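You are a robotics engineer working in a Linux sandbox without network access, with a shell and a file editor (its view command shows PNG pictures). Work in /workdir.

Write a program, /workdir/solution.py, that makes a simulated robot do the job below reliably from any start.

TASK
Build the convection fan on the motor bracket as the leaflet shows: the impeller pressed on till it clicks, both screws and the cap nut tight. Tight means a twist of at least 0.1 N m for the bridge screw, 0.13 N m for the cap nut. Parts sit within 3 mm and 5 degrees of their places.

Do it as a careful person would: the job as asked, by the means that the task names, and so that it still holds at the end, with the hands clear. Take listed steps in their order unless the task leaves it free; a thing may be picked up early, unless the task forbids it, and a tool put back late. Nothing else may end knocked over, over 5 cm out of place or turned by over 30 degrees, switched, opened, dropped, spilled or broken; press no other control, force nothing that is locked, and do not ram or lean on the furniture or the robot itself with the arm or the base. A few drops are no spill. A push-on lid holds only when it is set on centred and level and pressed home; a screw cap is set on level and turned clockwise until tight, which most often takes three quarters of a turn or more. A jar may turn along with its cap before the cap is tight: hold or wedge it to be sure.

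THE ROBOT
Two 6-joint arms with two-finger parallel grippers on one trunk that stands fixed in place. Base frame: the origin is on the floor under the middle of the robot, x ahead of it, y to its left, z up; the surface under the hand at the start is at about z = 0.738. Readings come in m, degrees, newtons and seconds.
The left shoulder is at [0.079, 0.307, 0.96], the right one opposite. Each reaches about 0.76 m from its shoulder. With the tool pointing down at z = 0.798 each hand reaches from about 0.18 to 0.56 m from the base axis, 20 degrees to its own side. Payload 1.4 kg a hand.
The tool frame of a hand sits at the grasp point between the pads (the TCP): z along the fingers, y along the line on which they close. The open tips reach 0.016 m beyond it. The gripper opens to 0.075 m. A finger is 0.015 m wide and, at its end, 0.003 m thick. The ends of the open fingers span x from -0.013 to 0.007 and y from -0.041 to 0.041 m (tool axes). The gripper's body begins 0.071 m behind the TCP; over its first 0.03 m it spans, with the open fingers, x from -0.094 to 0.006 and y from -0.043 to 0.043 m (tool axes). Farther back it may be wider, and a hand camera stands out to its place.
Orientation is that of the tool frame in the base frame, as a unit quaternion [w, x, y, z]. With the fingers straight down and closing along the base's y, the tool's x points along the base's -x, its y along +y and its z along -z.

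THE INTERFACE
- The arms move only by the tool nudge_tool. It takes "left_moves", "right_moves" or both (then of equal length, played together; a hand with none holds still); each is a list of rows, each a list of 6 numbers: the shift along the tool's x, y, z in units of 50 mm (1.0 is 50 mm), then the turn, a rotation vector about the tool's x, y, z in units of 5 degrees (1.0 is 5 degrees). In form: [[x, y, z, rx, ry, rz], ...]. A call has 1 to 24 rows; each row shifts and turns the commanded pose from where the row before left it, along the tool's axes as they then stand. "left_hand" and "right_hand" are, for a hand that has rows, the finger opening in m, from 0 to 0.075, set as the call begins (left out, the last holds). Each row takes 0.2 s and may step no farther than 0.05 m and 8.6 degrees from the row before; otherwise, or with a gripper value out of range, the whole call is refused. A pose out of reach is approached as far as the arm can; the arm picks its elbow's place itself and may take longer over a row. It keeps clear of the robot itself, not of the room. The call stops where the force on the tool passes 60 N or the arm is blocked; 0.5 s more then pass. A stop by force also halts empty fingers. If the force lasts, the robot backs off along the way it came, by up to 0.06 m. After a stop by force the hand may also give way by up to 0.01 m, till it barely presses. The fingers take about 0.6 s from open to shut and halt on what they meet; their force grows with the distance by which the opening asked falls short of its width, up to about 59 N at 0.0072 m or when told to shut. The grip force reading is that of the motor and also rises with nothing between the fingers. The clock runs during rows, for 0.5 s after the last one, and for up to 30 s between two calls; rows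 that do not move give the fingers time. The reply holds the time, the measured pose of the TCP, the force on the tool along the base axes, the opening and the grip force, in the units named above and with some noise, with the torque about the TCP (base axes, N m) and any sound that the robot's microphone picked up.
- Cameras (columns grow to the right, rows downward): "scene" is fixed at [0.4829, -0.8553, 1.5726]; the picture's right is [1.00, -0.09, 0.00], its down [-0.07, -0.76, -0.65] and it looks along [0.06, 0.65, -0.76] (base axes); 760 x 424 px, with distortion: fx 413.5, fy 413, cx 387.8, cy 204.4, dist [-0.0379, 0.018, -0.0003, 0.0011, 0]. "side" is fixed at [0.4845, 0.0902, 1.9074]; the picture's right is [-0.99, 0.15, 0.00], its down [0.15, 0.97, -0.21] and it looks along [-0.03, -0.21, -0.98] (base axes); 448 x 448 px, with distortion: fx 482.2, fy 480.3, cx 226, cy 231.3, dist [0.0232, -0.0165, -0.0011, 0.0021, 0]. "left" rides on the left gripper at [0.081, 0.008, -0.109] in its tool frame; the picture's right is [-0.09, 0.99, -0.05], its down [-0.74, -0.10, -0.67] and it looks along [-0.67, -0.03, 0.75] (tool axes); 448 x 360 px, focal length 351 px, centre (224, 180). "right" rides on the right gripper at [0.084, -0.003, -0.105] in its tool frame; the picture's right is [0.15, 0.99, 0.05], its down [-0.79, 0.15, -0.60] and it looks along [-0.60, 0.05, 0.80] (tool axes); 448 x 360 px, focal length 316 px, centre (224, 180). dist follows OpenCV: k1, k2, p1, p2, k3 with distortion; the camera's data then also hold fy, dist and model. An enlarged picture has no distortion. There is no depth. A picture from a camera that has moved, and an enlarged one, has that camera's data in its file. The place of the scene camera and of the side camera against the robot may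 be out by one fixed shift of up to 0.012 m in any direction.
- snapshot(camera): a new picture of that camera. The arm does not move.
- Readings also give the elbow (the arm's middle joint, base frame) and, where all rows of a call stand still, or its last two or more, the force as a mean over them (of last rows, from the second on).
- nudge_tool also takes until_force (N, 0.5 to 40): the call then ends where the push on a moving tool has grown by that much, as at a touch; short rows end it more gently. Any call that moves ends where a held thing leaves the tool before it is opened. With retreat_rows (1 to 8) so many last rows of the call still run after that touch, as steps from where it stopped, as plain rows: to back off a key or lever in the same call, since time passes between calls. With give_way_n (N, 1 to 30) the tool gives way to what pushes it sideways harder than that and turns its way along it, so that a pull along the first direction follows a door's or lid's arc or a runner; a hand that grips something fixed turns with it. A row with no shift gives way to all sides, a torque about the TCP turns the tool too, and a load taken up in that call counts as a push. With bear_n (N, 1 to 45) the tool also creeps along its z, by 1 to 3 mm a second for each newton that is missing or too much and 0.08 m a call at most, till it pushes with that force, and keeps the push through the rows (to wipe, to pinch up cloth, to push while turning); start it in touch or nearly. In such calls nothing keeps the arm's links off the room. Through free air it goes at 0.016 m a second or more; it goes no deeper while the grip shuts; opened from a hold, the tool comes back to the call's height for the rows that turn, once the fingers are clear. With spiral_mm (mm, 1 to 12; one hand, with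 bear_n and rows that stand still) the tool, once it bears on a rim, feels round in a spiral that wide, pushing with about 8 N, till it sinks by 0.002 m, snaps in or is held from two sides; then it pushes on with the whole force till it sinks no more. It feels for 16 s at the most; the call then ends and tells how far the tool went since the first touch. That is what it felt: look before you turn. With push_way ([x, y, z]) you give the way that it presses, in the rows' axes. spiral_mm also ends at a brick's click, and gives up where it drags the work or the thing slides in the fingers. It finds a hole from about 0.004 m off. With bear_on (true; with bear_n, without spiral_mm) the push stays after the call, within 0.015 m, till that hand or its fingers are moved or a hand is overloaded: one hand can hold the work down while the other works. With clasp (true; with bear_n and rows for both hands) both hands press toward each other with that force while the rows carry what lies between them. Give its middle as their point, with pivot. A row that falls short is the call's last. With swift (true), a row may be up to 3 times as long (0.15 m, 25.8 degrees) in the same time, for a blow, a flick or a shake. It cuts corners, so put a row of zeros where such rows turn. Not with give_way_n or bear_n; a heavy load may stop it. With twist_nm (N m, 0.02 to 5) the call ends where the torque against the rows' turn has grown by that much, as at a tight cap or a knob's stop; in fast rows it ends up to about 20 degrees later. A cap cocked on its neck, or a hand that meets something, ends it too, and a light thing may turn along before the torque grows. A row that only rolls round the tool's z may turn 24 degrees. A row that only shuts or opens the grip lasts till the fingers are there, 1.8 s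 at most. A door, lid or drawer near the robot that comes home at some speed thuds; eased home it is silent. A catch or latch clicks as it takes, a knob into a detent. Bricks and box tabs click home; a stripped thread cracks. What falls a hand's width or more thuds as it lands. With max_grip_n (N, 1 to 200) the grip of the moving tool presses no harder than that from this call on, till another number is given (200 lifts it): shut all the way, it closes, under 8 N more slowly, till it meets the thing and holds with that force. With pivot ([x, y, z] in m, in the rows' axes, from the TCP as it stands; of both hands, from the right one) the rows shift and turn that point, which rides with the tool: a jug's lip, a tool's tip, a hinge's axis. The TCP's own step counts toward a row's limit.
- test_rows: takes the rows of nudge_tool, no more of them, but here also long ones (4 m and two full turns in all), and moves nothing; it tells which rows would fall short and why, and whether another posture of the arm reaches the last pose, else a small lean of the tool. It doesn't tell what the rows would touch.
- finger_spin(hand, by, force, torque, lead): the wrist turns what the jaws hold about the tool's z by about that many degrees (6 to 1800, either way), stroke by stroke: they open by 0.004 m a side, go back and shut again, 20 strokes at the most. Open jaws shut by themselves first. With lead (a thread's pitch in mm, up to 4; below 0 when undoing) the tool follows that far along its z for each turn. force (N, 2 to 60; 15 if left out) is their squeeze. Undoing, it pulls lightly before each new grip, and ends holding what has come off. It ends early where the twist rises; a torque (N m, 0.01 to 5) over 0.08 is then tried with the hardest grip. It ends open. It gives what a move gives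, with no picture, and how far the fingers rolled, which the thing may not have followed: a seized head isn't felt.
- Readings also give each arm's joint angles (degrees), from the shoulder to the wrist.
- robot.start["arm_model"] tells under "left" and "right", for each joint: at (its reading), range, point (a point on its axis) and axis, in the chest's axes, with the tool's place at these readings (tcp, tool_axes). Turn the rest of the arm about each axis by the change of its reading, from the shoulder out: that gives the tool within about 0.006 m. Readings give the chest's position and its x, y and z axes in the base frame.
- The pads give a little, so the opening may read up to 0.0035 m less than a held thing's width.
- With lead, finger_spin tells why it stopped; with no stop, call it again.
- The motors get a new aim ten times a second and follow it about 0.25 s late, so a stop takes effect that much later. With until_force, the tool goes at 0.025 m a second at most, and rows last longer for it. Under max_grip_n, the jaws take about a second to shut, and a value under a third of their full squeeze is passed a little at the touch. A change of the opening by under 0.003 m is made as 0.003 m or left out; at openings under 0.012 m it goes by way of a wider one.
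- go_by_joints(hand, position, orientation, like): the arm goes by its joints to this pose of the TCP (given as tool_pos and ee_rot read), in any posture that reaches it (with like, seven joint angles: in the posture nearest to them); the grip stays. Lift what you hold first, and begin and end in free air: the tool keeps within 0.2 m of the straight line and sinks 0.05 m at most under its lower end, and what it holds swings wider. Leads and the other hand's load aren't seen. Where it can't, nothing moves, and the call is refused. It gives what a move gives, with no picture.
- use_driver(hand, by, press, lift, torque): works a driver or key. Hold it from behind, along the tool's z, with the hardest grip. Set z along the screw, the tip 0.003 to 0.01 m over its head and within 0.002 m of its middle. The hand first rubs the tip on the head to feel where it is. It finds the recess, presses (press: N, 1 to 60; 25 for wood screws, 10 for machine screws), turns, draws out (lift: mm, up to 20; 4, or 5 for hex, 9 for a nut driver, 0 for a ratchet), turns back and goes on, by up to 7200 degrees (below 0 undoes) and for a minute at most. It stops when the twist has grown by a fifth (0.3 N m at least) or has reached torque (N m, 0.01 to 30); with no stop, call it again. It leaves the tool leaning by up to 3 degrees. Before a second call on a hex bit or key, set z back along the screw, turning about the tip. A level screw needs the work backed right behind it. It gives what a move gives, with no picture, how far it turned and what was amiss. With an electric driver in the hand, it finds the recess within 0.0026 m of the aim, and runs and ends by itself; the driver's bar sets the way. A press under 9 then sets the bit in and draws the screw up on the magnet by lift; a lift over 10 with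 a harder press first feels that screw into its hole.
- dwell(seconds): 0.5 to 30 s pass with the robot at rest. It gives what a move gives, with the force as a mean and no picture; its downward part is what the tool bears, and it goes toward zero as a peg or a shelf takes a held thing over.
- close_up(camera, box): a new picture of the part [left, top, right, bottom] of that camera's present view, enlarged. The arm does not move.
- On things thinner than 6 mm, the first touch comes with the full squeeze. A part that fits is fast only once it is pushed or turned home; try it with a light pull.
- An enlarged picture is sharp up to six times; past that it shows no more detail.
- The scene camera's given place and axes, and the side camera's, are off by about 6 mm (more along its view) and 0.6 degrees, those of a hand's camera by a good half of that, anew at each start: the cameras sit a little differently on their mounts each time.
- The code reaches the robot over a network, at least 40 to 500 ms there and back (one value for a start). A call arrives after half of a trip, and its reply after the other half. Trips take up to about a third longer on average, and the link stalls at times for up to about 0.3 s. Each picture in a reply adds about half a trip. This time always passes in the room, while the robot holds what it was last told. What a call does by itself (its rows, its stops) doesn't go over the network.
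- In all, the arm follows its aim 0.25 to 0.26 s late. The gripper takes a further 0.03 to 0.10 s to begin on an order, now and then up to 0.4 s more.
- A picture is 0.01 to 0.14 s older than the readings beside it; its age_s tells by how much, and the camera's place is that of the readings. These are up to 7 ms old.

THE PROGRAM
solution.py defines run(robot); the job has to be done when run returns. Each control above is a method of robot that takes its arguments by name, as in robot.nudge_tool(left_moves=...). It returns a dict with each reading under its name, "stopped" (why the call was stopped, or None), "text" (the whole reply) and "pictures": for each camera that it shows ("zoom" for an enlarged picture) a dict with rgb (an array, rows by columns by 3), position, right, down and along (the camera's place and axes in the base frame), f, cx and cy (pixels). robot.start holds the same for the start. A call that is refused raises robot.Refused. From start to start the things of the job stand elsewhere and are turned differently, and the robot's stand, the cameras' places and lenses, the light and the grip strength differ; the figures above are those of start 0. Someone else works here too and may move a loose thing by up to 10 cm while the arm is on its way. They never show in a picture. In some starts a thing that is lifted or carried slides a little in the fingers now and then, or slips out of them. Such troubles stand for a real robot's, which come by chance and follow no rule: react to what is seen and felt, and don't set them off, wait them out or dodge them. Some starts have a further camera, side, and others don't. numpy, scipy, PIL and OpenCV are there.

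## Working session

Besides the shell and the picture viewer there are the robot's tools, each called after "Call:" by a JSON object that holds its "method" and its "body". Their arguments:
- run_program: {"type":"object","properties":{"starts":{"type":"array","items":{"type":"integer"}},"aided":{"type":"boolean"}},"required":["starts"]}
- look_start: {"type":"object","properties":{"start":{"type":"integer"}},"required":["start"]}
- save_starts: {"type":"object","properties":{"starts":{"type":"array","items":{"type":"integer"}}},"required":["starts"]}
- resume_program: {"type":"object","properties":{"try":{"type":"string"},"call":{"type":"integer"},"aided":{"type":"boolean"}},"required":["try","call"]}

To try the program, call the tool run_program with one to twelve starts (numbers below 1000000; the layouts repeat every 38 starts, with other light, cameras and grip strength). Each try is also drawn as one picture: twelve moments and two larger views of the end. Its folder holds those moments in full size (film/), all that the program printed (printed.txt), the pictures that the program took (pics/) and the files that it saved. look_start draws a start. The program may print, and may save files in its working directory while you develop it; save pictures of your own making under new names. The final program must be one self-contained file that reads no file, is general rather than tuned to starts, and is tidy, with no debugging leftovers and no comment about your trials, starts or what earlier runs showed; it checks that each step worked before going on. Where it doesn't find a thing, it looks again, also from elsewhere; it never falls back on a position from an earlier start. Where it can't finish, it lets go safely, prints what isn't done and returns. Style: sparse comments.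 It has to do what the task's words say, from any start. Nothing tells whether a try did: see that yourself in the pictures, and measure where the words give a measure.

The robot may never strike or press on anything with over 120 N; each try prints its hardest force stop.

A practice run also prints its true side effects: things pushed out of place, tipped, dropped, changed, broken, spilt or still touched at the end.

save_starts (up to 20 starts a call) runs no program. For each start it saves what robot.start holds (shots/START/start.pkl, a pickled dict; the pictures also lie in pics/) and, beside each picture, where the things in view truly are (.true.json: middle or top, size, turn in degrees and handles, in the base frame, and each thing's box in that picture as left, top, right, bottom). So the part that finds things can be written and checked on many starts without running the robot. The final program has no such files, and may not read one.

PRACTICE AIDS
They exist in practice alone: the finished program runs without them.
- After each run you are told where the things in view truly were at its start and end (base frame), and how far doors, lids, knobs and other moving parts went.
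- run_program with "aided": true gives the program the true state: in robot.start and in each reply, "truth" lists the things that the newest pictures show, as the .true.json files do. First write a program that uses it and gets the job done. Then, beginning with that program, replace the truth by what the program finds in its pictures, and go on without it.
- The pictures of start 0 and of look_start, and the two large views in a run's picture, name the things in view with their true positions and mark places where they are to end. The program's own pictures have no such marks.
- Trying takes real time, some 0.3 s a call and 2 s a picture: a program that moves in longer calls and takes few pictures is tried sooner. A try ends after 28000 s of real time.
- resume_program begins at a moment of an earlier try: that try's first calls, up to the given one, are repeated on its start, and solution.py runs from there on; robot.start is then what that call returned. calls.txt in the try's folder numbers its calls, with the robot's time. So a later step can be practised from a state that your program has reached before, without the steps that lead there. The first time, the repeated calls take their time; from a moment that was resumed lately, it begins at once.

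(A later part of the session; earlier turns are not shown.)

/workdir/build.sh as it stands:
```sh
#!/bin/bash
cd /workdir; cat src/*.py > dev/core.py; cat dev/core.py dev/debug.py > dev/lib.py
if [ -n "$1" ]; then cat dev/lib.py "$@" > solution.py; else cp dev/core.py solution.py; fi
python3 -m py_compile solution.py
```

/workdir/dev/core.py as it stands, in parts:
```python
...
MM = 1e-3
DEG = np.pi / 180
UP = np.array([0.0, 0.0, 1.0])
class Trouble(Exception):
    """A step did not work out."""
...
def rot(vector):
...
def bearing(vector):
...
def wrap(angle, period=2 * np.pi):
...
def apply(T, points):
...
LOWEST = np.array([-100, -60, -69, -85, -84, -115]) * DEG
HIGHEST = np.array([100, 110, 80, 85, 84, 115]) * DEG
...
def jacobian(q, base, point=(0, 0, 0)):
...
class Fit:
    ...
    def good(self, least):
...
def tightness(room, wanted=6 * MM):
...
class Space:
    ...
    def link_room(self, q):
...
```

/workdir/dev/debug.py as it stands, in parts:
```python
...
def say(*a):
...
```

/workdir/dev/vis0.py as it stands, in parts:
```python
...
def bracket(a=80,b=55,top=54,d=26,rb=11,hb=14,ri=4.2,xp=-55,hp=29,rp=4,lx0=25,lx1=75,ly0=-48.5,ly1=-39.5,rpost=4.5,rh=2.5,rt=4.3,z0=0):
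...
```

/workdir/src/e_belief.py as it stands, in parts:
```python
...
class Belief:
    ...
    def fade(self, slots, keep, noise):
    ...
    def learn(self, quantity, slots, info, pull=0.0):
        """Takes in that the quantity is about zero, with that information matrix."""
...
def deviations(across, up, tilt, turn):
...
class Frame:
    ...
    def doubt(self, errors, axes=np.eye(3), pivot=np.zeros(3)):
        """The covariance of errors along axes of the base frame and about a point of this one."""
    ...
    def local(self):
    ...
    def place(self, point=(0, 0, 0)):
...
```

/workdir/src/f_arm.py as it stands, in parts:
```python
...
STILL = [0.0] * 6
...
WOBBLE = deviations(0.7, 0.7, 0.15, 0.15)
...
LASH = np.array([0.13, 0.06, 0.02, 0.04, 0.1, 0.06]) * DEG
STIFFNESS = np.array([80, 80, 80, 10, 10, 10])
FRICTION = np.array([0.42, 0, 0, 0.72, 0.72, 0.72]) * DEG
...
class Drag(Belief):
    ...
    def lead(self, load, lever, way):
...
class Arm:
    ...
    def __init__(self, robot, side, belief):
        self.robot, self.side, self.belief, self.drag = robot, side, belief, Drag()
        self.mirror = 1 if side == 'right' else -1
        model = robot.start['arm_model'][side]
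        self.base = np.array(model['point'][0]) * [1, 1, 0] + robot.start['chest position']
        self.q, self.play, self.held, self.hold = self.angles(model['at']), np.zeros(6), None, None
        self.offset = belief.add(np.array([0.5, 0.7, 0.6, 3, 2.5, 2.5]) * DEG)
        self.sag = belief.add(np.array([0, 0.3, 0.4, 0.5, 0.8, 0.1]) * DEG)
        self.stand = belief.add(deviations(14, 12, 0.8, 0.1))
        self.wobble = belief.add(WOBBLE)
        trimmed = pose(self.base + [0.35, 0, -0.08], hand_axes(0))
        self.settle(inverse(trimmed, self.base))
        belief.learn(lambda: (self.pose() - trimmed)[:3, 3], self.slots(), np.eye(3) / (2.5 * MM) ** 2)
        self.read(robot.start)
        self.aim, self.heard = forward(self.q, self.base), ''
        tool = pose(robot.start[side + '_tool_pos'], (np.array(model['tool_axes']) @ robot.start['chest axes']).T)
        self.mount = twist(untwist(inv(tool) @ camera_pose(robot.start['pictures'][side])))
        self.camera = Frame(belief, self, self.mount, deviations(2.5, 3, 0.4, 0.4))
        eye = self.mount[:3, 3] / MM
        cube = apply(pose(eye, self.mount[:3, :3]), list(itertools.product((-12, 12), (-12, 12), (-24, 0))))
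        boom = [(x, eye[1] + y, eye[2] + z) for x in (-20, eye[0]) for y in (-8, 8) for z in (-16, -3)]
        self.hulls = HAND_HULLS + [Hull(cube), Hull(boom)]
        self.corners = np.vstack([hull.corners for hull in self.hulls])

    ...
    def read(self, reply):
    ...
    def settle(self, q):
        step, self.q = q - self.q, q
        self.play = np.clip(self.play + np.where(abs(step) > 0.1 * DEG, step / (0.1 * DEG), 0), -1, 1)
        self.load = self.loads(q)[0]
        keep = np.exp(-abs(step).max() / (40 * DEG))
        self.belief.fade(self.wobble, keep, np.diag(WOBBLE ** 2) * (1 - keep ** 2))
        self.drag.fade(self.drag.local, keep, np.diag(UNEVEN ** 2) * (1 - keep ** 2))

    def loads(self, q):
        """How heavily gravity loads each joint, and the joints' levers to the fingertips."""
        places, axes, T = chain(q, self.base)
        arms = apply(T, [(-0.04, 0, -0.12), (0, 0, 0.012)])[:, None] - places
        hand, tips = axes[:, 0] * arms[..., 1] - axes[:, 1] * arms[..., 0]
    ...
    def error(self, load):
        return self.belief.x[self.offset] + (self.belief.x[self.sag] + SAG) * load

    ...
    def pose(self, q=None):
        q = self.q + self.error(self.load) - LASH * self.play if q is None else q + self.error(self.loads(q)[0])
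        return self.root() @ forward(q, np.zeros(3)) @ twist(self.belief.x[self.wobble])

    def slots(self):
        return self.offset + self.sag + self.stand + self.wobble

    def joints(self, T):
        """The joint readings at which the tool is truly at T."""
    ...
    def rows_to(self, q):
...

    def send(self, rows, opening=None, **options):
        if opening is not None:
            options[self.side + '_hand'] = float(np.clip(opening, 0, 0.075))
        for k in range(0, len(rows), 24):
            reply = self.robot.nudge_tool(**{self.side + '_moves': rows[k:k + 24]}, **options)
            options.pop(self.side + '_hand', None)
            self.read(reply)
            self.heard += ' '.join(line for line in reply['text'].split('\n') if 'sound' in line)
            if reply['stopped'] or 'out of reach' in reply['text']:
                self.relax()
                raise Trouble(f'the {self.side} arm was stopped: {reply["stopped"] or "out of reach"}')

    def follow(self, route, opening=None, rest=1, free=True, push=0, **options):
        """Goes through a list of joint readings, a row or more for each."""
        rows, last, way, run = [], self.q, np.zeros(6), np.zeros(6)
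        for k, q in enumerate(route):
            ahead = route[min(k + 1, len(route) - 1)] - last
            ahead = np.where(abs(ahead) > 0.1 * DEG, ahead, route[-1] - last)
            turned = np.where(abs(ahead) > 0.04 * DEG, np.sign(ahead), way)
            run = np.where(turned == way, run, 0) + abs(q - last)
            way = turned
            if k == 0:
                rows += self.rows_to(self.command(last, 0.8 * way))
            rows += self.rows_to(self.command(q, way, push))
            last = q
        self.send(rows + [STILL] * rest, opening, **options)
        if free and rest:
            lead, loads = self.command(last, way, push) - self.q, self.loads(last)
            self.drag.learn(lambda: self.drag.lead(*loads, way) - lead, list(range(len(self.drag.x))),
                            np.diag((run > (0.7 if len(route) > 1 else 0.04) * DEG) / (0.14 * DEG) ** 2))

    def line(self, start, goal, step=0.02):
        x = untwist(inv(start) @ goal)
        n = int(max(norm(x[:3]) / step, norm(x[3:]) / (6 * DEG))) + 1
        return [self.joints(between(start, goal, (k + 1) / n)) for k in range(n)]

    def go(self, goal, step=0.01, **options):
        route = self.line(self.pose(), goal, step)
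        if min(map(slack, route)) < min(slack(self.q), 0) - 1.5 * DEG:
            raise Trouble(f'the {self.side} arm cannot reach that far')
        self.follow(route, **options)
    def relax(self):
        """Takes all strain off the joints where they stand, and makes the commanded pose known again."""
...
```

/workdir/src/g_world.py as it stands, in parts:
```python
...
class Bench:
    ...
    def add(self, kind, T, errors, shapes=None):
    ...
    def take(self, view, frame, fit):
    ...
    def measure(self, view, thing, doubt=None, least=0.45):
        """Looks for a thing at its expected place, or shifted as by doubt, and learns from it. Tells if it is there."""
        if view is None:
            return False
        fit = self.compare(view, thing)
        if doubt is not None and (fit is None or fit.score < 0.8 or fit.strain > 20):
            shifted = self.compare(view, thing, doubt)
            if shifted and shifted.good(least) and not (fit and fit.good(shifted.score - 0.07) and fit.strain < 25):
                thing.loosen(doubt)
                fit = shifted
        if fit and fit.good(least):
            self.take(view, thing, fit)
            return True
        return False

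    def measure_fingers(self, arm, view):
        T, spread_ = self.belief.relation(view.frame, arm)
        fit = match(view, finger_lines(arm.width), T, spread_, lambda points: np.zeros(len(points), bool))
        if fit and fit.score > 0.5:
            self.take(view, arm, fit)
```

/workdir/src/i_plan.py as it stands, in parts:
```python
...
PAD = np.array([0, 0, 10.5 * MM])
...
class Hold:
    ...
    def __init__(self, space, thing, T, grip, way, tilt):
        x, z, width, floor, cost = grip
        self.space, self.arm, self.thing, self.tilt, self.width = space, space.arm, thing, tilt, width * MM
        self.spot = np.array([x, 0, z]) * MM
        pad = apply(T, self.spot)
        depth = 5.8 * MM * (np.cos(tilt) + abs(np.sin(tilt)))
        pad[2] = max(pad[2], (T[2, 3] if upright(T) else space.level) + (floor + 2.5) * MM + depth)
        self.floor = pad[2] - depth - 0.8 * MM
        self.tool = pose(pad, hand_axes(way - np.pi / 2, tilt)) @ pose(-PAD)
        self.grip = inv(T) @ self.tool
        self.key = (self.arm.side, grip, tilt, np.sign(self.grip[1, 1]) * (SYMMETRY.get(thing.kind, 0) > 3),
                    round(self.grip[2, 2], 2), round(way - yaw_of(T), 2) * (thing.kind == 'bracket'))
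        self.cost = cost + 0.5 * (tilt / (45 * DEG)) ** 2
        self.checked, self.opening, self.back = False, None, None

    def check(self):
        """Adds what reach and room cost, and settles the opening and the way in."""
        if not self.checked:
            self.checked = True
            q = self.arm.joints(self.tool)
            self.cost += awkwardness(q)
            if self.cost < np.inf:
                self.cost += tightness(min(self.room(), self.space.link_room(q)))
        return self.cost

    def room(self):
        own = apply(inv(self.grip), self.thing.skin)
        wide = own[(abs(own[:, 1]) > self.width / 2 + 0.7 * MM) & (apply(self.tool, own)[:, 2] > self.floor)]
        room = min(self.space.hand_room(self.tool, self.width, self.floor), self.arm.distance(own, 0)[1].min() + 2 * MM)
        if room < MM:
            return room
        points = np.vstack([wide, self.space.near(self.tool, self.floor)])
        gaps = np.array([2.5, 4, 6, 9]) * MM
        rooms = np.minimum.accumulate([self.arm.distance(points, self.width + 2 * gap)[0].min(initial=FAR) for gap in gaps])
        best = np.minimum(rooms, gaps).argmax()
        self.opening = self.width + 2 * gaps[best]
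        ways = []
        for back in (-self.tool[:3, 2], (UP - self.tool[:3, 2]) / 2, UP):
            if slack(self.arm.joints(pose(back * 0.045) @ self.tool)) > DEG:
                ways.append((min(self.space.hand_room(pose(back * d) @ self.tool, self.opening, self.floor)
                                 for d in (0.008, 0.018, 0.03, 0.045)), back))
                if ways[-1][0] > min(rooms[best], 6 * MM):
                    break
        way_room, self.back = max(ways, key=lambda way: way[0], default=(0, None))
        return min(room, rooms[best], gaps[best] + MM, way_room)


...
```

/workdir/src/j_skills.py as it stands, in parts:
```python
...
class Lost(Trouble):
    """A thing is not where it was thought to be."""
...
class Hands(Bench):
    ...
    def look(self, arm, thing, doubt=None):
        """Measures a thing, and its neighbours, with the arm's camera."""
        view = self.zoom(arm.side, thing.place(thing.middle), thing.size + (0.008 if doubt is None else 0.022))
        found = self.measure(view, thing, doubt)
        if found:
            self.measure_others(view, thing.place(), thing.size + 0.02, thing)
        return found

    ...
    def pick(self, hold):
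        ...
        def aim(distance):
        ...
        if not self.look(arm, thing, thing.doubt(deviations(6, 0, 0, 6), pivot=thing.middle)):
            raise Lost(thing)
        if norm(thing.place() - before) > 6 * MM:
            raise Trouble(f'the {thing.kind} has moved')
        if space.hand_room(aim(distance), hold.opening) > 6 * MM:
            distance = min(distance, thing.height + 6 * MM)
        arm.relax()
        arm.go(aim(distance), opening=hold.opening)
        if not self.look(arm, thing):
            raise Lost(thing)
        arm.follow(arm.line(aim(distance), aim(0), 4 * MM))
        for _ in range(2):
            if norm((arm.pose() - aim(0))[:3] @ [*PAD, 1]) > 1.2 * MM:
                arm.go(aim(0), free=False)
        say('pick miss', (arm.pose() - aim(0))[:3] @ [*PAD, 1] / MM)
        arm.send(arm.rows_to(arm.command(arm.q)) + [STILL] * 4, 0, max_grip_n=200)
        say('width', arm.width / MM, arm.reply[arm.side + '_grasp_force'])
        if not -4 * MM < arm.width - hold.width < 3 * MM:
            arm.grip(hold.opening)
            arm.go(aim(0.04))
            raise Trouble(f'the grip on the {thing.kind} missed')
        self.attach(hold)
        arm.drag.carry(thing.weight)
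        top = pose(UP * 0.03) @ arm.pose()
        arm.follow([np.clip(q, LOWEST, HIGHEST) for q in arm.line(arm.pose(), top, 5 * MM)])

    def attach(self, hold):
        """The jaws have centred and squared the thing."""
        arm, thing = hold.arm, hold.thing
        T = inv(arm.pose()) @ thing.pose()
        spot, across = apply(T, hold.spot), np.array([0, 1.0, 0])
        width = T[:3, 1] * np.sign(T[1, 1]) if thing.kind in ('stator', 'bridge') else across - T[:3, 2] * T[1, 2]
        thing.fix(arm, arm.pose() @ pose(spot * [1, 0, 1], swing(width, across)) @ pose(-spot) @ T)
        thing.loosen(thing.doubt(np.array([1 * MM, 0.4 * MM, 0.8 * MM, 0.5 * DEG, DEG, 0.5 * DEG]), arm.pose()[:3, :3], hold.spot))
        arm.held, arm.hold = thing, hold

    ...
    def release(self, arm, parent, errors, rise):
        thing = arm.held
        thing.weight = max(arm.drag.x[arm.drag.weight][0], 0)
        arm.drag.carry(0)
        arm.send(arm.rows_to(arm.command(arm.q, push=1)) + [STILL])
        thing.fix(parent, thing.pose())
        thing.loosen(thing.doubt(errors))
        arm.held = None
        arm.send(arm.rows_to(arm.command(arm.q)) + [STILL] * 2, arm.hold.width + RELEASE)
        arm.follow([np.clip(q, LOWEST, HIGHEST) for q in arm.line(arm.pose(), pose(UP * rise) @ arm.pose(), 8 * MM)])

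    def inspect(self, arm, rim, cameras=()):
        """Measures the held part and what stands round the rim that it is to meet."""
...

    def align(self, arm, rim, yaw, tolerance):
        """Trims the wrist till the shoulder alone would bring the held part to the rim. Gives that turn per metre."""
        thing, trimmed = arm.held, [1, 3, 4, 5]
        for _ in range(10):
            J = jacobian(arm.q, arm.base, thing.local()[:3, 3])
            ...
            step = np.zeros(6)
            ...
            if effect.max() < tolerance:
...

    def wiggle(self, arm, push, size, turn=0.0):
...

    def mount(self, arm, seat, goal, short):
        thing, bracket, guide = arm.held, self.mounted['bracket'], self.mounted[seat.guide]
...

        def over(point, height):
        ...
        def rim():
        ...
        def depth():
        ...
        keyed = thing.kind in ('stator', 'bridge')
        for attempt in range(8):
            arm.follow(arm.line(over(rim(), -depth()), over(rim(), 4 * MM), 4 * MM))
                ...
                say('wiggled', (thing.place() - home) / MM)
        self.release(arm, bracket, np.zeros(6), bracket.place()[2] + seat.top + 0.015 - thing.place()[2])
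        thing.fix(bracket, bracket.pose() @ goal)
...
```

View /workdir/pics/m.png

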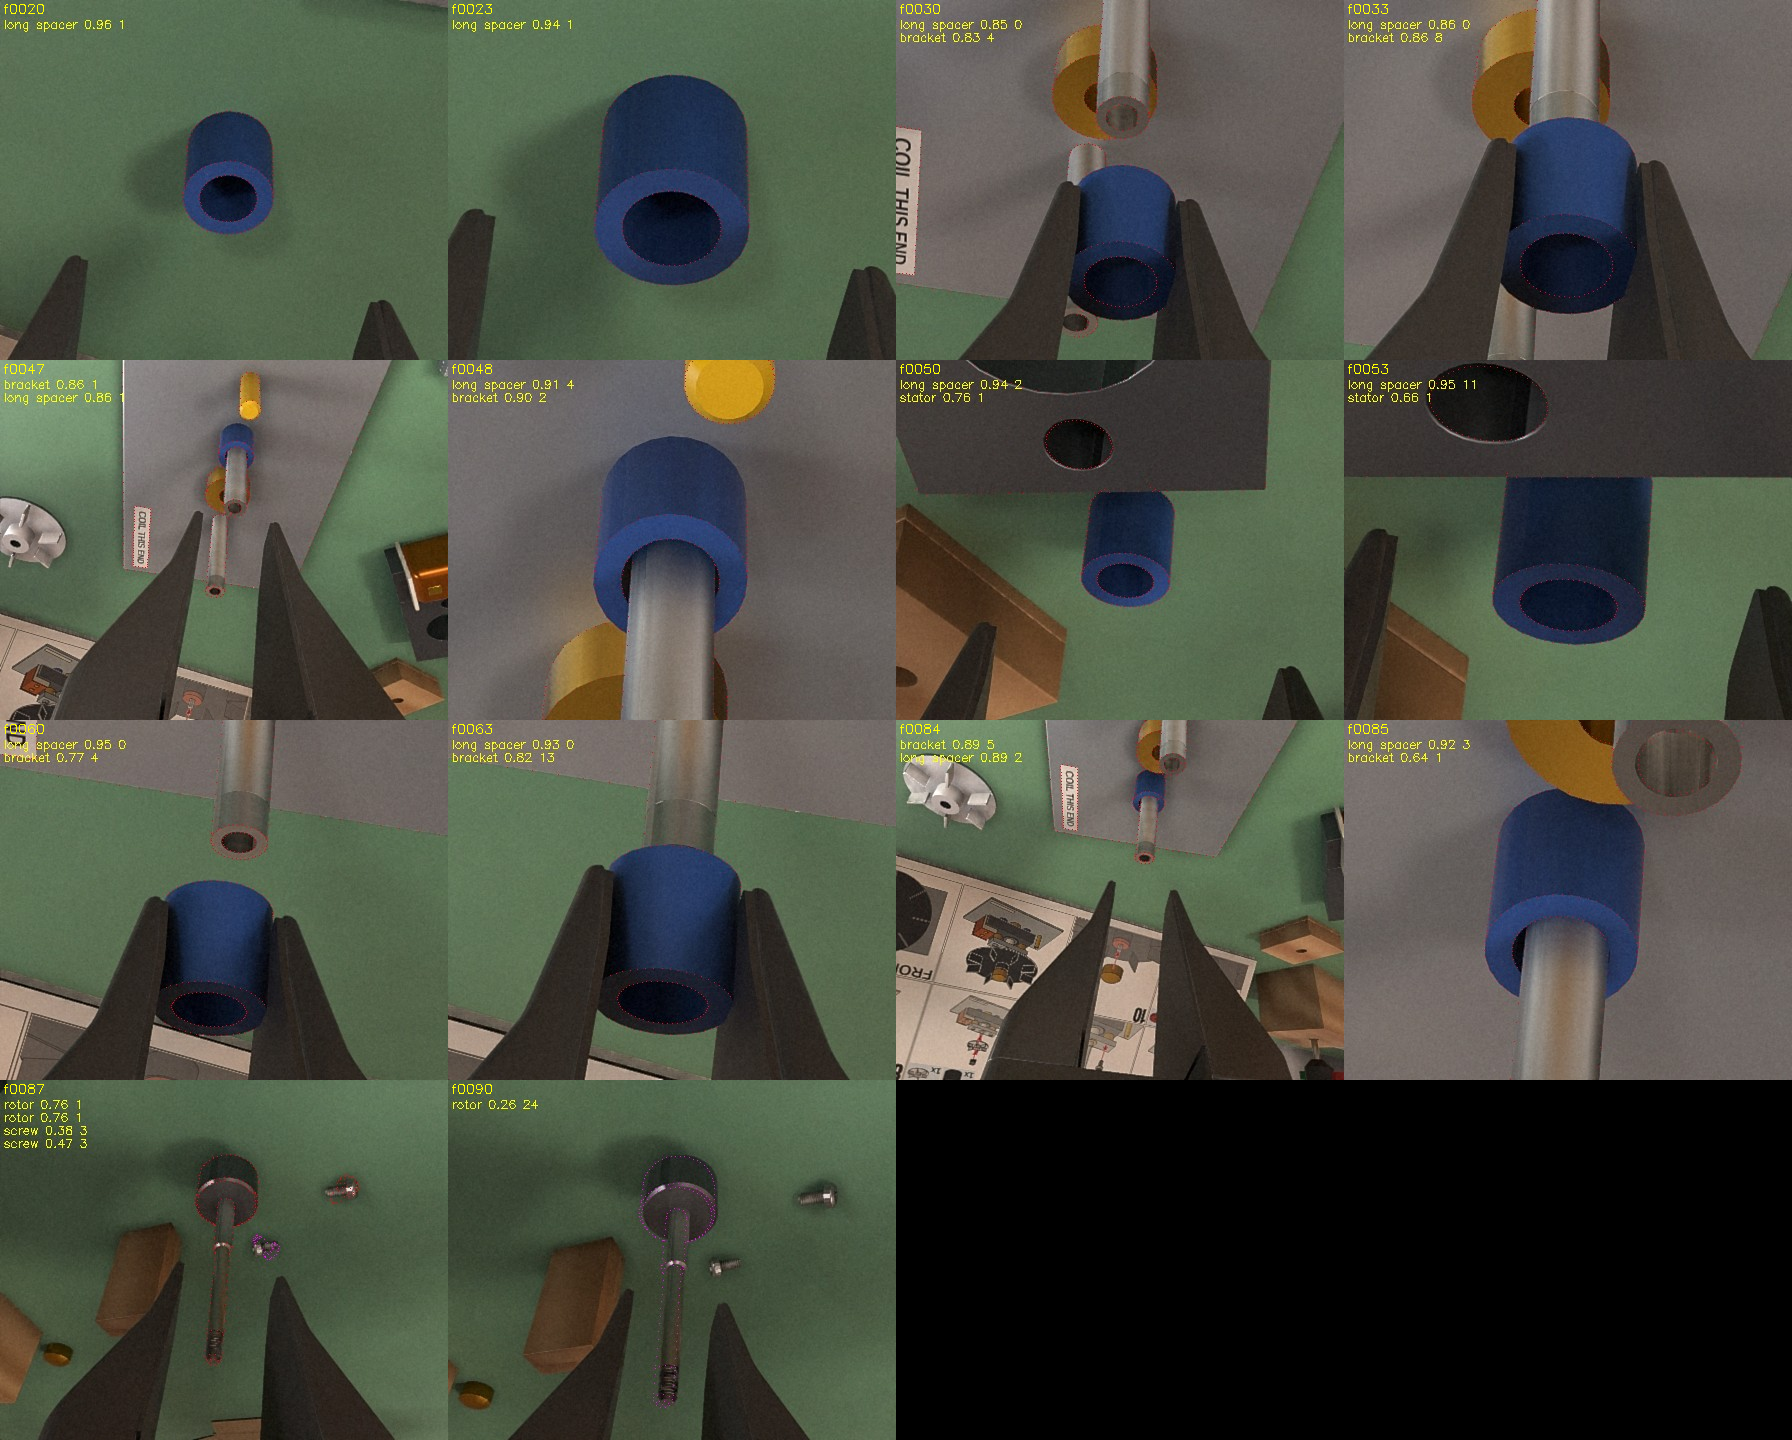

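```bash
cd /workdir && cat > ed.py <<'E'
def sub(f,a,b,n=1):
    f='/workdir/'+(f if '/' in f else 'src/'+f); s=open(f).read()
    assert s.count(a)>=1 and (n==0 or s.count(a)==n),(f,a,s.count(a)); open(f,'w').write(s.replace(a,b))
def cut(f,a,b,new):
    f='/workdir/'+(f if '/' in f else 'src/'+f); s=open(f).read(); i=s.index(a); j=s.index(b,i) if b else len(s); open(f,'w').write(s[:i]+new+s[j:])
E
python3 - <<'E'
from ed import *
F='f_arm.py'
sub(F,"        self.wobble = belief.add(WOBBLE)\n","        self.wobble, self.rattle = belief.add(WOBBLE), belief.add(RATTLE)\n")
sub(F,"STIFFNESS = ","RATTLE = np.array([0.08, 0.04, 0.03, 0.04, 0.06, 0.04]) * DEG\nSTIFFNESS = ")
sub(F,"""(1 - keep ** 2))

    def loads""","""(1 - keep ** 2))
        self.shake(np.exp(-abs(step).max() / (3 * DEG)))

    def shake(self, keep=0.0, size=1.0):
        self.belief.fade(self.rattle, keep, np.diag((size * RATTLE) ** 2) * (1 - keep ** 2))

    def loads""")
sub(F,"return self.belief.x[self.offset] + (","return self.belief.x[self.offset] + self.belief.x[self.rattle] - LASH * self.play + (")
sub(F,"self.error(self.load) - LASH * self.play if","self.error(self.load) if")
sub(F,"self.stand + self.wobble\n","self.stand + self.wobble + self.rattle\n")
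cut(F,"    def send(","    def line(",'''    def send(self, rows, opening=None, **options):
        """Plays rows. Tells whether they ran to their end; a stop that was not asked for is trouble."""
        if opening is not None:
            options[self.side + '_hand'] = float(np.clip(opening, 0, 0.075))
        for k in range(0, len(rows), 24):
            reply = self.robot.nudge_tool(**{self.side + '_moves': rows[k:k + 24]}, **options)
            options.pop(self.side + '_hand', None)
            self.read(reply)
            self.heard += ' '.join(line for line in reply['text'].split('\\n') if 'sound' in line)
            if reply['stopped'] or 'out of reach' in reply['text']:
                self.relax()
                if 'until_force' in options or 'twist_nm' in options:
                    return False
                raise Trouble(f'the {self.side} arm was stopped: {reply["stopped"] or "out of reach"}')
        return True

    def follow(self, route, opening=None, rest=1, free=True, push=0, **options):
        """Goes through a list of joint readings, a row or more for each."""
        rows, last, way, run = [], self.q, np.zeros(6), np.zeros(6)
        least = (0.1 if len(route) > 1 else 0.02) * DEG
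        for k, q in enumerate(route):
            ahead = route[min(k + 1, len(route) - 1)] - last
            ahead = np.where(abs(ahead) > 0.2 * DEG, ahead, route[-1] - last)
            turned = np.where(abs(ahead) > least, np.sign(ahead), way)
            run = np.where(turned == way, run, 0) + abs(q - last)
            way = turned
            if k == 0:
                rows += self.rows_to(self.command(last, 0.8 * way))
            command = self.command(q + LASH * (way - self.play) * abs(way), way, push)
            rows += self.rows_to(command)
            last = q
        ended = self.send(rows + [STILL] * rest, opening, **options)
        if ended and free and rest:
            loads = self.loads(last)
            self.drag.learn(lambda: self.drag.lead(*loads, way) - command + self.q, list(range(len(self.drag.x))),
                            np.diag((run > (0.7 * DEG if len(route) > 1 else least)) / (0.14 * DEG) ** 2))
        return ended

    def trim(self, point, goal, tolerance, yaw=None, lower=True, tries=8):
        """Brings a point of the tool to the goal by wrist and shoulder; without `lower`, all but the shoulder's part."""
        for _ in range(tries):
            T, J, step = self.pose(), jacobian(self.q, self.base, point), np.zeros(6)
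            miss = np.append(goal - apply(T, point), 0 if yaw is None else wrap(yaw - bearing(T[:3, 1])))
            step[[1, 3, 4, 5]] = solve(np.vstack([J[:3], np.eye(6)[5] if yaw is None else J[5]])[:, [1, 3, 4, 5]], miss)
            rates = J[:3] if lower else J[:2] - np.outer(J[:2, 1], J[2] / J[2, 1])
            effect = abs(step) * (norm(rates, axis=0) + (yaw is not None) * 0.026 * abs(J[5]))
            say('  trim', effect[[1, 3, 4, 5]] * np.sign(step[[1, 3, 4, 5]]) / MM)
            if effect.max() < tolerance:
                break
            self.follow([np.clip(self.q + step * (effect >= tolerance), LOWEST, HIGHEST)])

    def downward(self, point):
        """The shoulder's turn that lowers a point of the tool by a metre, and the way that the point goes with it."""
        way = jacobian(self.q, self.base, point)[:3, 1]
        return np.eye(6)[1] / -way[2], way / -way[2]

    def rise(self, height, step):
        line = self.line(self.pose(), pose(UP * height) @ self.pose(), step)
        self.follow([np.clip(q, LOWEST, HIGHEST) for q in line])

''')
F='g_world.py'
cut(F,"        if fit and fit.good(least):\n            self.take","    def measure_fingers",'''        if fit and fit.good(least):
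            self.take(view, thing, fit)
            return True
        return False

''')
F='j_skills.py'
cut(F,"        if not self.look(arm, thing):\n","        say('pick miss'",'''        if not self.look(arm, thing, thing.doubt(deviations(1.5, 0.5, 0, 1))):
            raise Lost(thing)
        tolerance = np.clip(0.25 * hold.room, 0.5 * MM, 1.2 * MM)
        if hold.room < 5 * MM:
            arm.trim(PAD, apply(aim(distance), PAD), tolerance, tries=4)
        start = arm.pose()
        arm.follow(arm.line(start, pose(apply(aim(0), PAD) - apply(start, PAD)) @ start, 4 * MM))
        arm.trim(PAD, apply(aim(0), PAD), 1.2 * MM, tries=3)
''')
sub(F,"thing.size + (0.008 if doubt is None else 0.022))","thing.size + 0.008 + (0 if doubt is None else 2.4 * doubt[0, 0] ** 0.5))")
cut(F,"        top = pose(UP * 0.03)","\n    def attach","        arm.rise(0.03, 5 * MM)\n")
sub(F,"arm.follow([np.clip(q, LOWEST, HIGHEST) for q in arm.line(arm.pose(), pose(UP * rise) @ arm.pose(), 8 * MM)])","arm.rise(rise, 8 * MM)")
cut(F,"    def align(","    def mount(",'''    def wiggle(self, arm, T, size, keyed):
        """Leans lightly downward and shakes the held part to and fro about the tool pose T."""
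        q, rows = arm.joints(T), []
        down = arm.downward(PAD)[0]
        for k, (a, b) in enumerate([(1, 0), (0, 1), (1, 1), (1, -1)]):
            for side in (1, -1):
                way = np.array([0, 1, 0, a * side, b * side, keyed * side * (-1) ** (k // 2)])
                shift = way * [0, 0, 0, size / 0.24, size / 0.2, size / 0.3] + down * (2 + k) * MM
                rows += arm.rows_to(arm.command(q + shift, way)) + [STILL]
        arm.send(rows + arm.rows_to(arm.command(q)))

''')
cut(F,"        for attempt in range(8):","        self.release(arm, bracket",'''        point = thing.local()[:3, 3]
        for attempt in range(8):
            down, way = arm.downward(point)
            arm.follow(arm.line(over(rim(), -depth()), over(rim() - way * 4 * MM, 0), 4 * MM))
            if attempt % 2 == 0:
                self.inspect(arm, rim(), self.fixed if attempt == 2 else ())
            offset = rot(UP * 2.4 * attempt)[0] * 0.45 * MM * np.sqrt(attempt)
            yaw = bearing(over(rim(), 0)[:3, 1]) if keyed else None
            arm.trim(thing.local()[:3, 3], rim() + offset, 0.3 * MM if seat.guide == 'bracket' else 0.5 * MM, yaw, False)
            way = 4.5 * MM - depth()
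            arm.follow([arm.q + down * way * share for share in (0.25, 0.5, 0.75, 1)], free=False)
            say('peck', thing.kind, attempt, (thing.place() - rim()) / MM, arm.reply[arm.side + '_contact_force'])
            if depth() < 2.2 * MM:
                self.wiggle(arm, arm.pose(), 5 * MM, keyed)
                say('wiggled', (thing.place() - rim()) / MM)
            if depth() > 2.2 * MM:
                break
        else:
            raise Trouble(f'the {thing.kind} does not go on')
        home = bracket.place(seat.place)

        def height():
            return (thing.place() - home)[2]
        for _ in range(4):
            route = arm.line(over(home, height()), over(home, short or -2.5 * MM), 4 * MM)
            arm.follow(route, free=False, until_force=5)
            say('slide', (thing.place() - home) / MM, arm.reply[arm.side + '_contact_force'])
            if height() < short + 1.2 * MM:
                break
            stuck = height()
            arm.follow([arm.joints(over(home, stuck + 1.5 * MM))], free=False)
            self.wiggle(arm, over(home, stuck), 9 * MM, keyed)
            say('wiggled', (thing.place() - home) / MM)
''')
F='i_plan.py'
sub(F,"self.cost += tightness(min(self.room(), self.space.link_room(q)))","self.room = min(self.clearance(), self.space.link_room(q))\n                self.cost += tightness(self.room)")
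sub(F,"def room(self)","def clearance(self)")
sub(F,"self.checked, self.opening, self.back = False, None, None","self.checked, self.room, self.opening, self.back = False, 0, None, None")
E
./build.sh dev/e10.py; cat > lg.sh <<'E'
#!/bin/bash
# lg.sh START [RUN]
R=$(ls -d /workdir/runs/$2*_start$1 | tail -1); grep -v -E "  fit|  trim|^ +[~^]+$" $R/log.txt | sed 's/np.float64//g' | cut -c1-200
E
chmod +x lg.sh
```

```text
(no output)
```

Call:
{"method": "run_program", "body": {"starts": [1,15], "aided": true}}

```text
start 1: the program ran to its end; ended at 164 s after 87 calls; force stops 0; side effects: none; picture: runs/020_start1/film.png
truly, at the start (base frame, m): motor bracket middle [0.436, -0.187, 0.764], turned 14.0 degrees; long spacer middle [0.51, 0.034, 0.743], turned -102.0 degrees; short spacer middle [0.263, -0.265, 0.741], turned -142.0 degrees; long spacer middle [0.564, -0.216, 0.743], turned -2.0 degrees; short spacer middle [0.306, -0.421, 0.741], turned -109.0 degrees; motor rotor middle [0.404, 0.12, 0.795], turned -72.0 degrees; motor stator middle [0.459, -0.027, 0.75], turned -132.0 degrees; thrust bush middle [0.566, 0.203, 0.74], turned -174.0 degrees; bearing bridge middle [0.311, -0.133, 0.74], turned 23.0 degrees; cooling disc middle [0.528, -0.287, 0.741], turned 175.0 degrees; shaft collar middle [0.317, -0.359, 0.741], turned -96.0 degrees; fiber washer middle [0.272, -0.324, 0.751], turned -87.0 degrees; bridge screw middle [0.415, 0.183, 0.739], turned 18.0 degrees; bridge screw middle [0.36, 0.164, 0.739], turned 124.0 degrees; fan impeller middle [0.465, -0.417, 0.744], turned -4.0 degrees; cap nut middle [0.665, 0.22, 0.744], turned 19.0 degrees
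truly, at the end (base frame, m): motor bracket middle [0.436, -0.187, 0.764], turned 14.0 degrees; long spacer middle [0.462, -0.181, 0.75], turned -121.0 degrees; short spacer middle [0.263, -0.265, 0.741], turned -142.0 degrees; long spacer middle [0.411, -0.193, 0.75], turned -2.0 degrees; short spacer middle [0.306, -0.421, 0.741], turned -109.0 degrees; motor rotor middle [0.328, 0.007, 0.746], turned -28.0 degrees; motor stator middle [0.459, -0.027, 0.75], turned -132.0 degrees; thrust bush middle [0.566, 0.203, 0.74], turned -174.0 degrees; bearing bridge middle [0.311, -0.133, 0.74], turned 23.0 degrees; cooling disc middle [0.528, -0.287, 0.741], turned 175.0 degrees; shaft collar middle [0.317, -0.359, 0.741], turned -96.0 degrees; fiber washer middle [0.272, -0.324, 0.751], turned -87.0 degrees; bridge screw middle [0.415, 0.183, 0.739], turned 18.0 degrees; bridge screw middle [0.36, 0.164, 0.739], turned 124.0 degrees; fan impeller middle [0.465, -0.417, 0.744], turned -4.0 degrees; cap nut middle [0.665, 0.22, 0.744], turned 19.0 degrees
EXC ning, **options)
  File "solution.py", line 691, in send
    raise Trouble(f'the {self.side} arm was stopped: {reply["stopped"] or "out of reach"}')
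<run_path>.Trouble: the right arm was stopped: stopped in row 6 (right hand): the held thing left the tool; the commanded pose is now the measured one

start 15: the program ran to its end; ended at 177 s after 98 calls; force stops 0; side effects: cf rack was pushed out of place; the hand isn't clear of cf rotor; picture: runs/020_start15/film.png
truly, at the start (base frame, m): motor bracket middle [0.346, -0.109, 0.766], turned 178.0 degrees; long spacer middle [0.263, -0.356, 0.745], turned -176.0 degrees; short spacer middle [0.51, -0.101, 0.743], turned -133.0 degrees; long spacer middle [0.516, 0.11, 0.745], turned 119.0 degrees; short spacer middle [0.317, 0.14, 0.743], turned -38.0 degrees; motor rotor middle [0.552, -0.17, 0.797], turned 16.0 degrees; motor stator middle [0.407, 0.014, 0.752], turned -174.0 degrees; thrust bush middle [0.293, 0.034, 0.743], turned 10.0 degrees; bearing bridge middle [0.364, 0.075, 0.742], turned -173.0 degrees; cooling disc middle [0.432, -0.215, 0.743], turned -45.0 degrees; shaft collar middle [0.518, -0.22, 0.743], turned -88.0 degrees; fiber washer middle [0.337, -0.251, 0.752], turned 82.0 degrees; bridge screw middle [0.456, -0.143, 0.741], turned -6.0 degrees; bridge screw middle [0.508, 0.141, 0.741], turned 141.0 degrees; fan impeller middle [0.475, -0.4, 0.746], turned -159.0 degrees; cap nut middle [0.388, -0.313, 0.746], turned -105.0 degrees
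truly, at the end (base frame, m): motor bracket middle [0.346, -0.109, 0.766], turned 178.0 degrees; long spacer middle [0.371, -0.11, 0.752], turned -138.0 degrees; short spacer middle [0.51, -0.101, 0.743], turned -133.0 degrees; long spacer middle [0.321, -0.108, 0.752], turned 109.0 degrees; short spacer middle [0.317, 0.14, 0.743], turned -38.0 degrees; motor rotor middle [0.552, -0.17, 0.797], turned 16.0 degrees; motor stator middle [0.407, 0.014, 0.752], turned -174.0 degrees; thrust bush middle [0.293, 0.034, 0.743], turned 10.0 degrees; bearing bridge middle [0.364, 0.075, 0.742], turned -173.0 degrees; cooling disc middle [0.432, -0.215, 0.743], turned -45.0 degrees; shaft collar middle [0.518, -0.22, 0.743], turned -88.0 degrees; fiber washer middle [0.337, -0.251, 0.752], turned 82.0 degrees; bridge screw middle [0.456, -0.143, 0.741], turned -6.0 degrees; bridge screw middle [0.508, 0.141, 0.741], turned 141.0 degrees; fan impeller middle [0.475, -0.4, 0.746], turned -159.0 degrees; cap nut middle [0.388, -0.313, 0.746], turned -105.0 degrees
EXC 
  File "solution.py", line 709, in follow
    ended = self.send(rows + [STILL] * rest, opening, **options)
  File "solution.py", line 691, in send
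    raise Trouble(f'the {self.side} arm was stopped: {reply["stopped"] or "out of reach"}')
<run_path>.Trouble: the right arm was stopped: out of reach
```

```bash
cd /workdir && ./lg.sh 1; ./lg.sh 15
```

```text
#18 PLAN long spacer 0.12012367974987984 ('right', (8.0), (0.034), (0.017420614234481036)) 0.4414952099999998
#26 pick miss [ 0.25 -0.66 -1.08]
#27 width 14.399999999999999 54.9
#28 goal 0.10897011192529558 0.0
#39 peck long spacer 0 [-0.92 -0.8  -3.83] [-0.9, 0.2, -0.1]
#40   REPLY nudge_tool stopped in row 4 (right hand): the force on the tool changed by as much as was asked; the commanded pose now lies on the row's line, as far along as the tool got ["stopped in ro
#41 slide [-0.64 -0.99 44.18] [0.5, 0.6, 4.2]
#43 wiggled [ 0.93 -1.24 39.92]
#44 slide [ 0.06  0.43 -0.42] [0.4, -0.3, 2.3]
#49 seated True [-26.03   0.05   6.8 ] [-0.1  -0.06]
#49 PLAN long spacer 1.06611406139832 ('right', (24.0), (0.034), (0.14352308362807623)) 0.3287108169999997
#55 pick miss [ 0.43 -0.28  0.3 ]
#56 width 15.0 55.2
#57 goal 0.9386881309727185 0.0
#64 peck long spacer 0 [-0.91 -0.26 -2.58] [0.0, -0.2, 1.4]
#65   REPLY nudge_tool stopped in row 6 (right hand): the force on the tool changed by as much as was asked; the commanded pose now lies on the row's line, as far along as the tool got ["stopped in ro
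#66 slide [-0.6  -0.05 44.84] [0.0, 0.2, 3.8]
#68 wiggled [ 0.46  0.2  42.03]
#69 slide [ 0.4   0.16 -0.51] [-0.1, 0.0, 2.7]
#74 seated True [25.83 -0.29  7.02] [-0.01 -0.17]
#74 PLAN rotor 0.4736645793540091 ('right', (16.0), (0.026000000000000002), (0.06357998142785296)) 0.6403814960000003
#83 pick miss [ 0.56 -0.49 -2.28]
#84 width 7.1000000000000005 55.6
#85 goal 0.38979697851315415 0.0
#86   REPLY nudge_tool stopped in row 6 (right hand): the held thing left the tool; the commanded pose is now the measured one ['stopped in row 6 (right hand): the held thing left the tool; the comman
#87 Traceback (most recent call last):
  File "solution.py", line 1457, in run
    try: main(Spy(robot))
  File "solution.py", line 1492, in main
    B.mount(A,seat,T,short)
  File "solution.py", line 1354, in mount
    self.travel(arm, over(rim(), clear))
  File "solution.py", line 1227, in travel
    self.move(arm, T, opening)
  File "solution.py", line 1231, in move
    arm.follow(Space(self, arm).route(goal, max(arm.width, opening or 0)), opening)
  File "solution.py", line 709, in follow
    ended = self.send(rows + [STILL] * rest, opening, **options)
  File "solution.py", line 691, in send
    raise Trouble(f'the {self.side} arm was stopped: {reply["stopped"] or "out of reach"}')
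<run_path>.Trouble: the right arm was stopped: stopped in row 6 (right hand): the held thing left the tool; the commanded pose is now the measured one

#87 real 135.52930879592896 cpu 4.479724182
#18 PLAN long spacer 0.0977909190267437 ('right', (0.0), (0.034), (0.05353190670938348)) 0.54465746
#24 pick miss [-0.26  0.49  0.16]
#25 width 14.7 56.4
#26 goal 0.04402868781227556 0.0
#35 peck long spacer 0 [ 0.64 -0.04  0.78] [-0.6, -0.3, 4.5]
#36 wiggled [-0.05 -0.35 -3.81]
#37   REPLY nudge_tool stopped in row 4 (right hand): the force on the tool changed by as much as was asked; the commanded pose now lies on the row's line, as far along as the tool got ["stopped in ro
#38 slide [-0.55 -0.18 46.49] [-0.5, 0.3, 2.5]
#40 wiggled [ 0.39 -0.65 43.88]
#41 slide [-1.42  0.43  0.85] [0.4, -0.1, 3.8]
#46 seated True [-25.42  -0.35   6.78] [0.15 0.11]
#46 PLAN long spacer 0.2269603157606902 ('left', (0.0), (0.028), (0.09946692253687829)) 0.5673312880000001
#48   REPLY nudge_tool None ['the left forearm leant on something, up to 5 N']
#50   REPLY go_by_joints None ['the left forearm leant on something, up to 5 N']
#56 pick miss [-1.8   0.28 -1.15]
#57 width 14.3 55.9
#58 goal 0.12963777734779786 0.0
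#72 peck long spacer 0 [-0.49 -0.31 -0.47] [-2.4, 3.6, 1.6]
#73 wiggled [-2.07 -0.7  -9.19]
#74   REPLY nudge_tool stopped in row 3 (left hand): the force on the tool changed by as much as was asked; the commanded pose now lies on the row's line, as far along as the tool got ["stopped in row
#75 slide [ 0.01 -0.06 45.  ] [-0.7, 0.7, 0.4]
#77 wiggled [ 0.3   0.4  39.08]
#78   REPLY nudge_tool stopped in row 5 (left hand): the force on the tool changed by as much as was asked; the commanded pose now lies on the row's line, as far along as the tool got ["stopped in row
#79 slide [-0.22 -0.01 29.14] [-0.9, -0.4, 0.8]
#81 wiggled [-1.18 -0.47 29.28]
#82   REPLY nudge_tool stopped in row 2 (left hand): the force on the tool changed by as much as was asked; the commanded pose now lies on the row's line, as far along as the tool got ["stopped in row
#83 slide [-1.04 -0.24 28.98] [-1.6, 2.5, -0.2]
#85 wiggled [-0.4  -0.12 29.06]
#86   REPLY nudge_tool stopped in row 2 (left hand): the force on the tool changed by as much as was asked; the commanded pose now lies on the row's line, as far along as the tool got ["stopped in row
#87 slide [-0.13  0.34 29.14] [-2.0, 1.6, -0.5]
#89 wiggled [-1.3   0.14 29.02]
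#94 seated True [25.56 -0.19  7.13] [0.2  0.01]
#94 PLAN rotor 0.24404498028009275 ('right', (0.0), (0.026000000000000002), (0.2412867095597098)) 0.67680395
#97   REPLY nudge_tool None ['right hand out of reach, approached as far as the arm can: row 19 (row 19: joint 4 at its end (1 is at the shoulder); short by 0.023 m and 0.0 degrees)']
#98 Traceback (most recent call last):
  File "solution.py", line 1457, in run
    try: main(Spy(robot))
  File "solution.py", line 1490, in main
    B.pick(hold); A=hold.arm
  File "solution.py", line 1261, in pick
    self.travel(arm, aim(distance), wide)
  File "solution.py", line 1227, in travel
    self.move(arm, T, opening)
  File "solution.py", line 1231, in move
    arm.follow(Space(self, arm).route(goal, max(arm.width, opening or 0)), opening)
  File "solution.py", line 709, in follow
    ended = self.send(rows + [STILL] * rest, opening, **options)
  File "solution.py", line 691, in send
    raise Trouble(f'the {self.side} arm was stopped: {reply["stopped"] or "out of reach"}')
<run_path>.Trouble: the right arm was stopped: out of reach

#98 real 216.2922327518463 cpu 4.733050695
```

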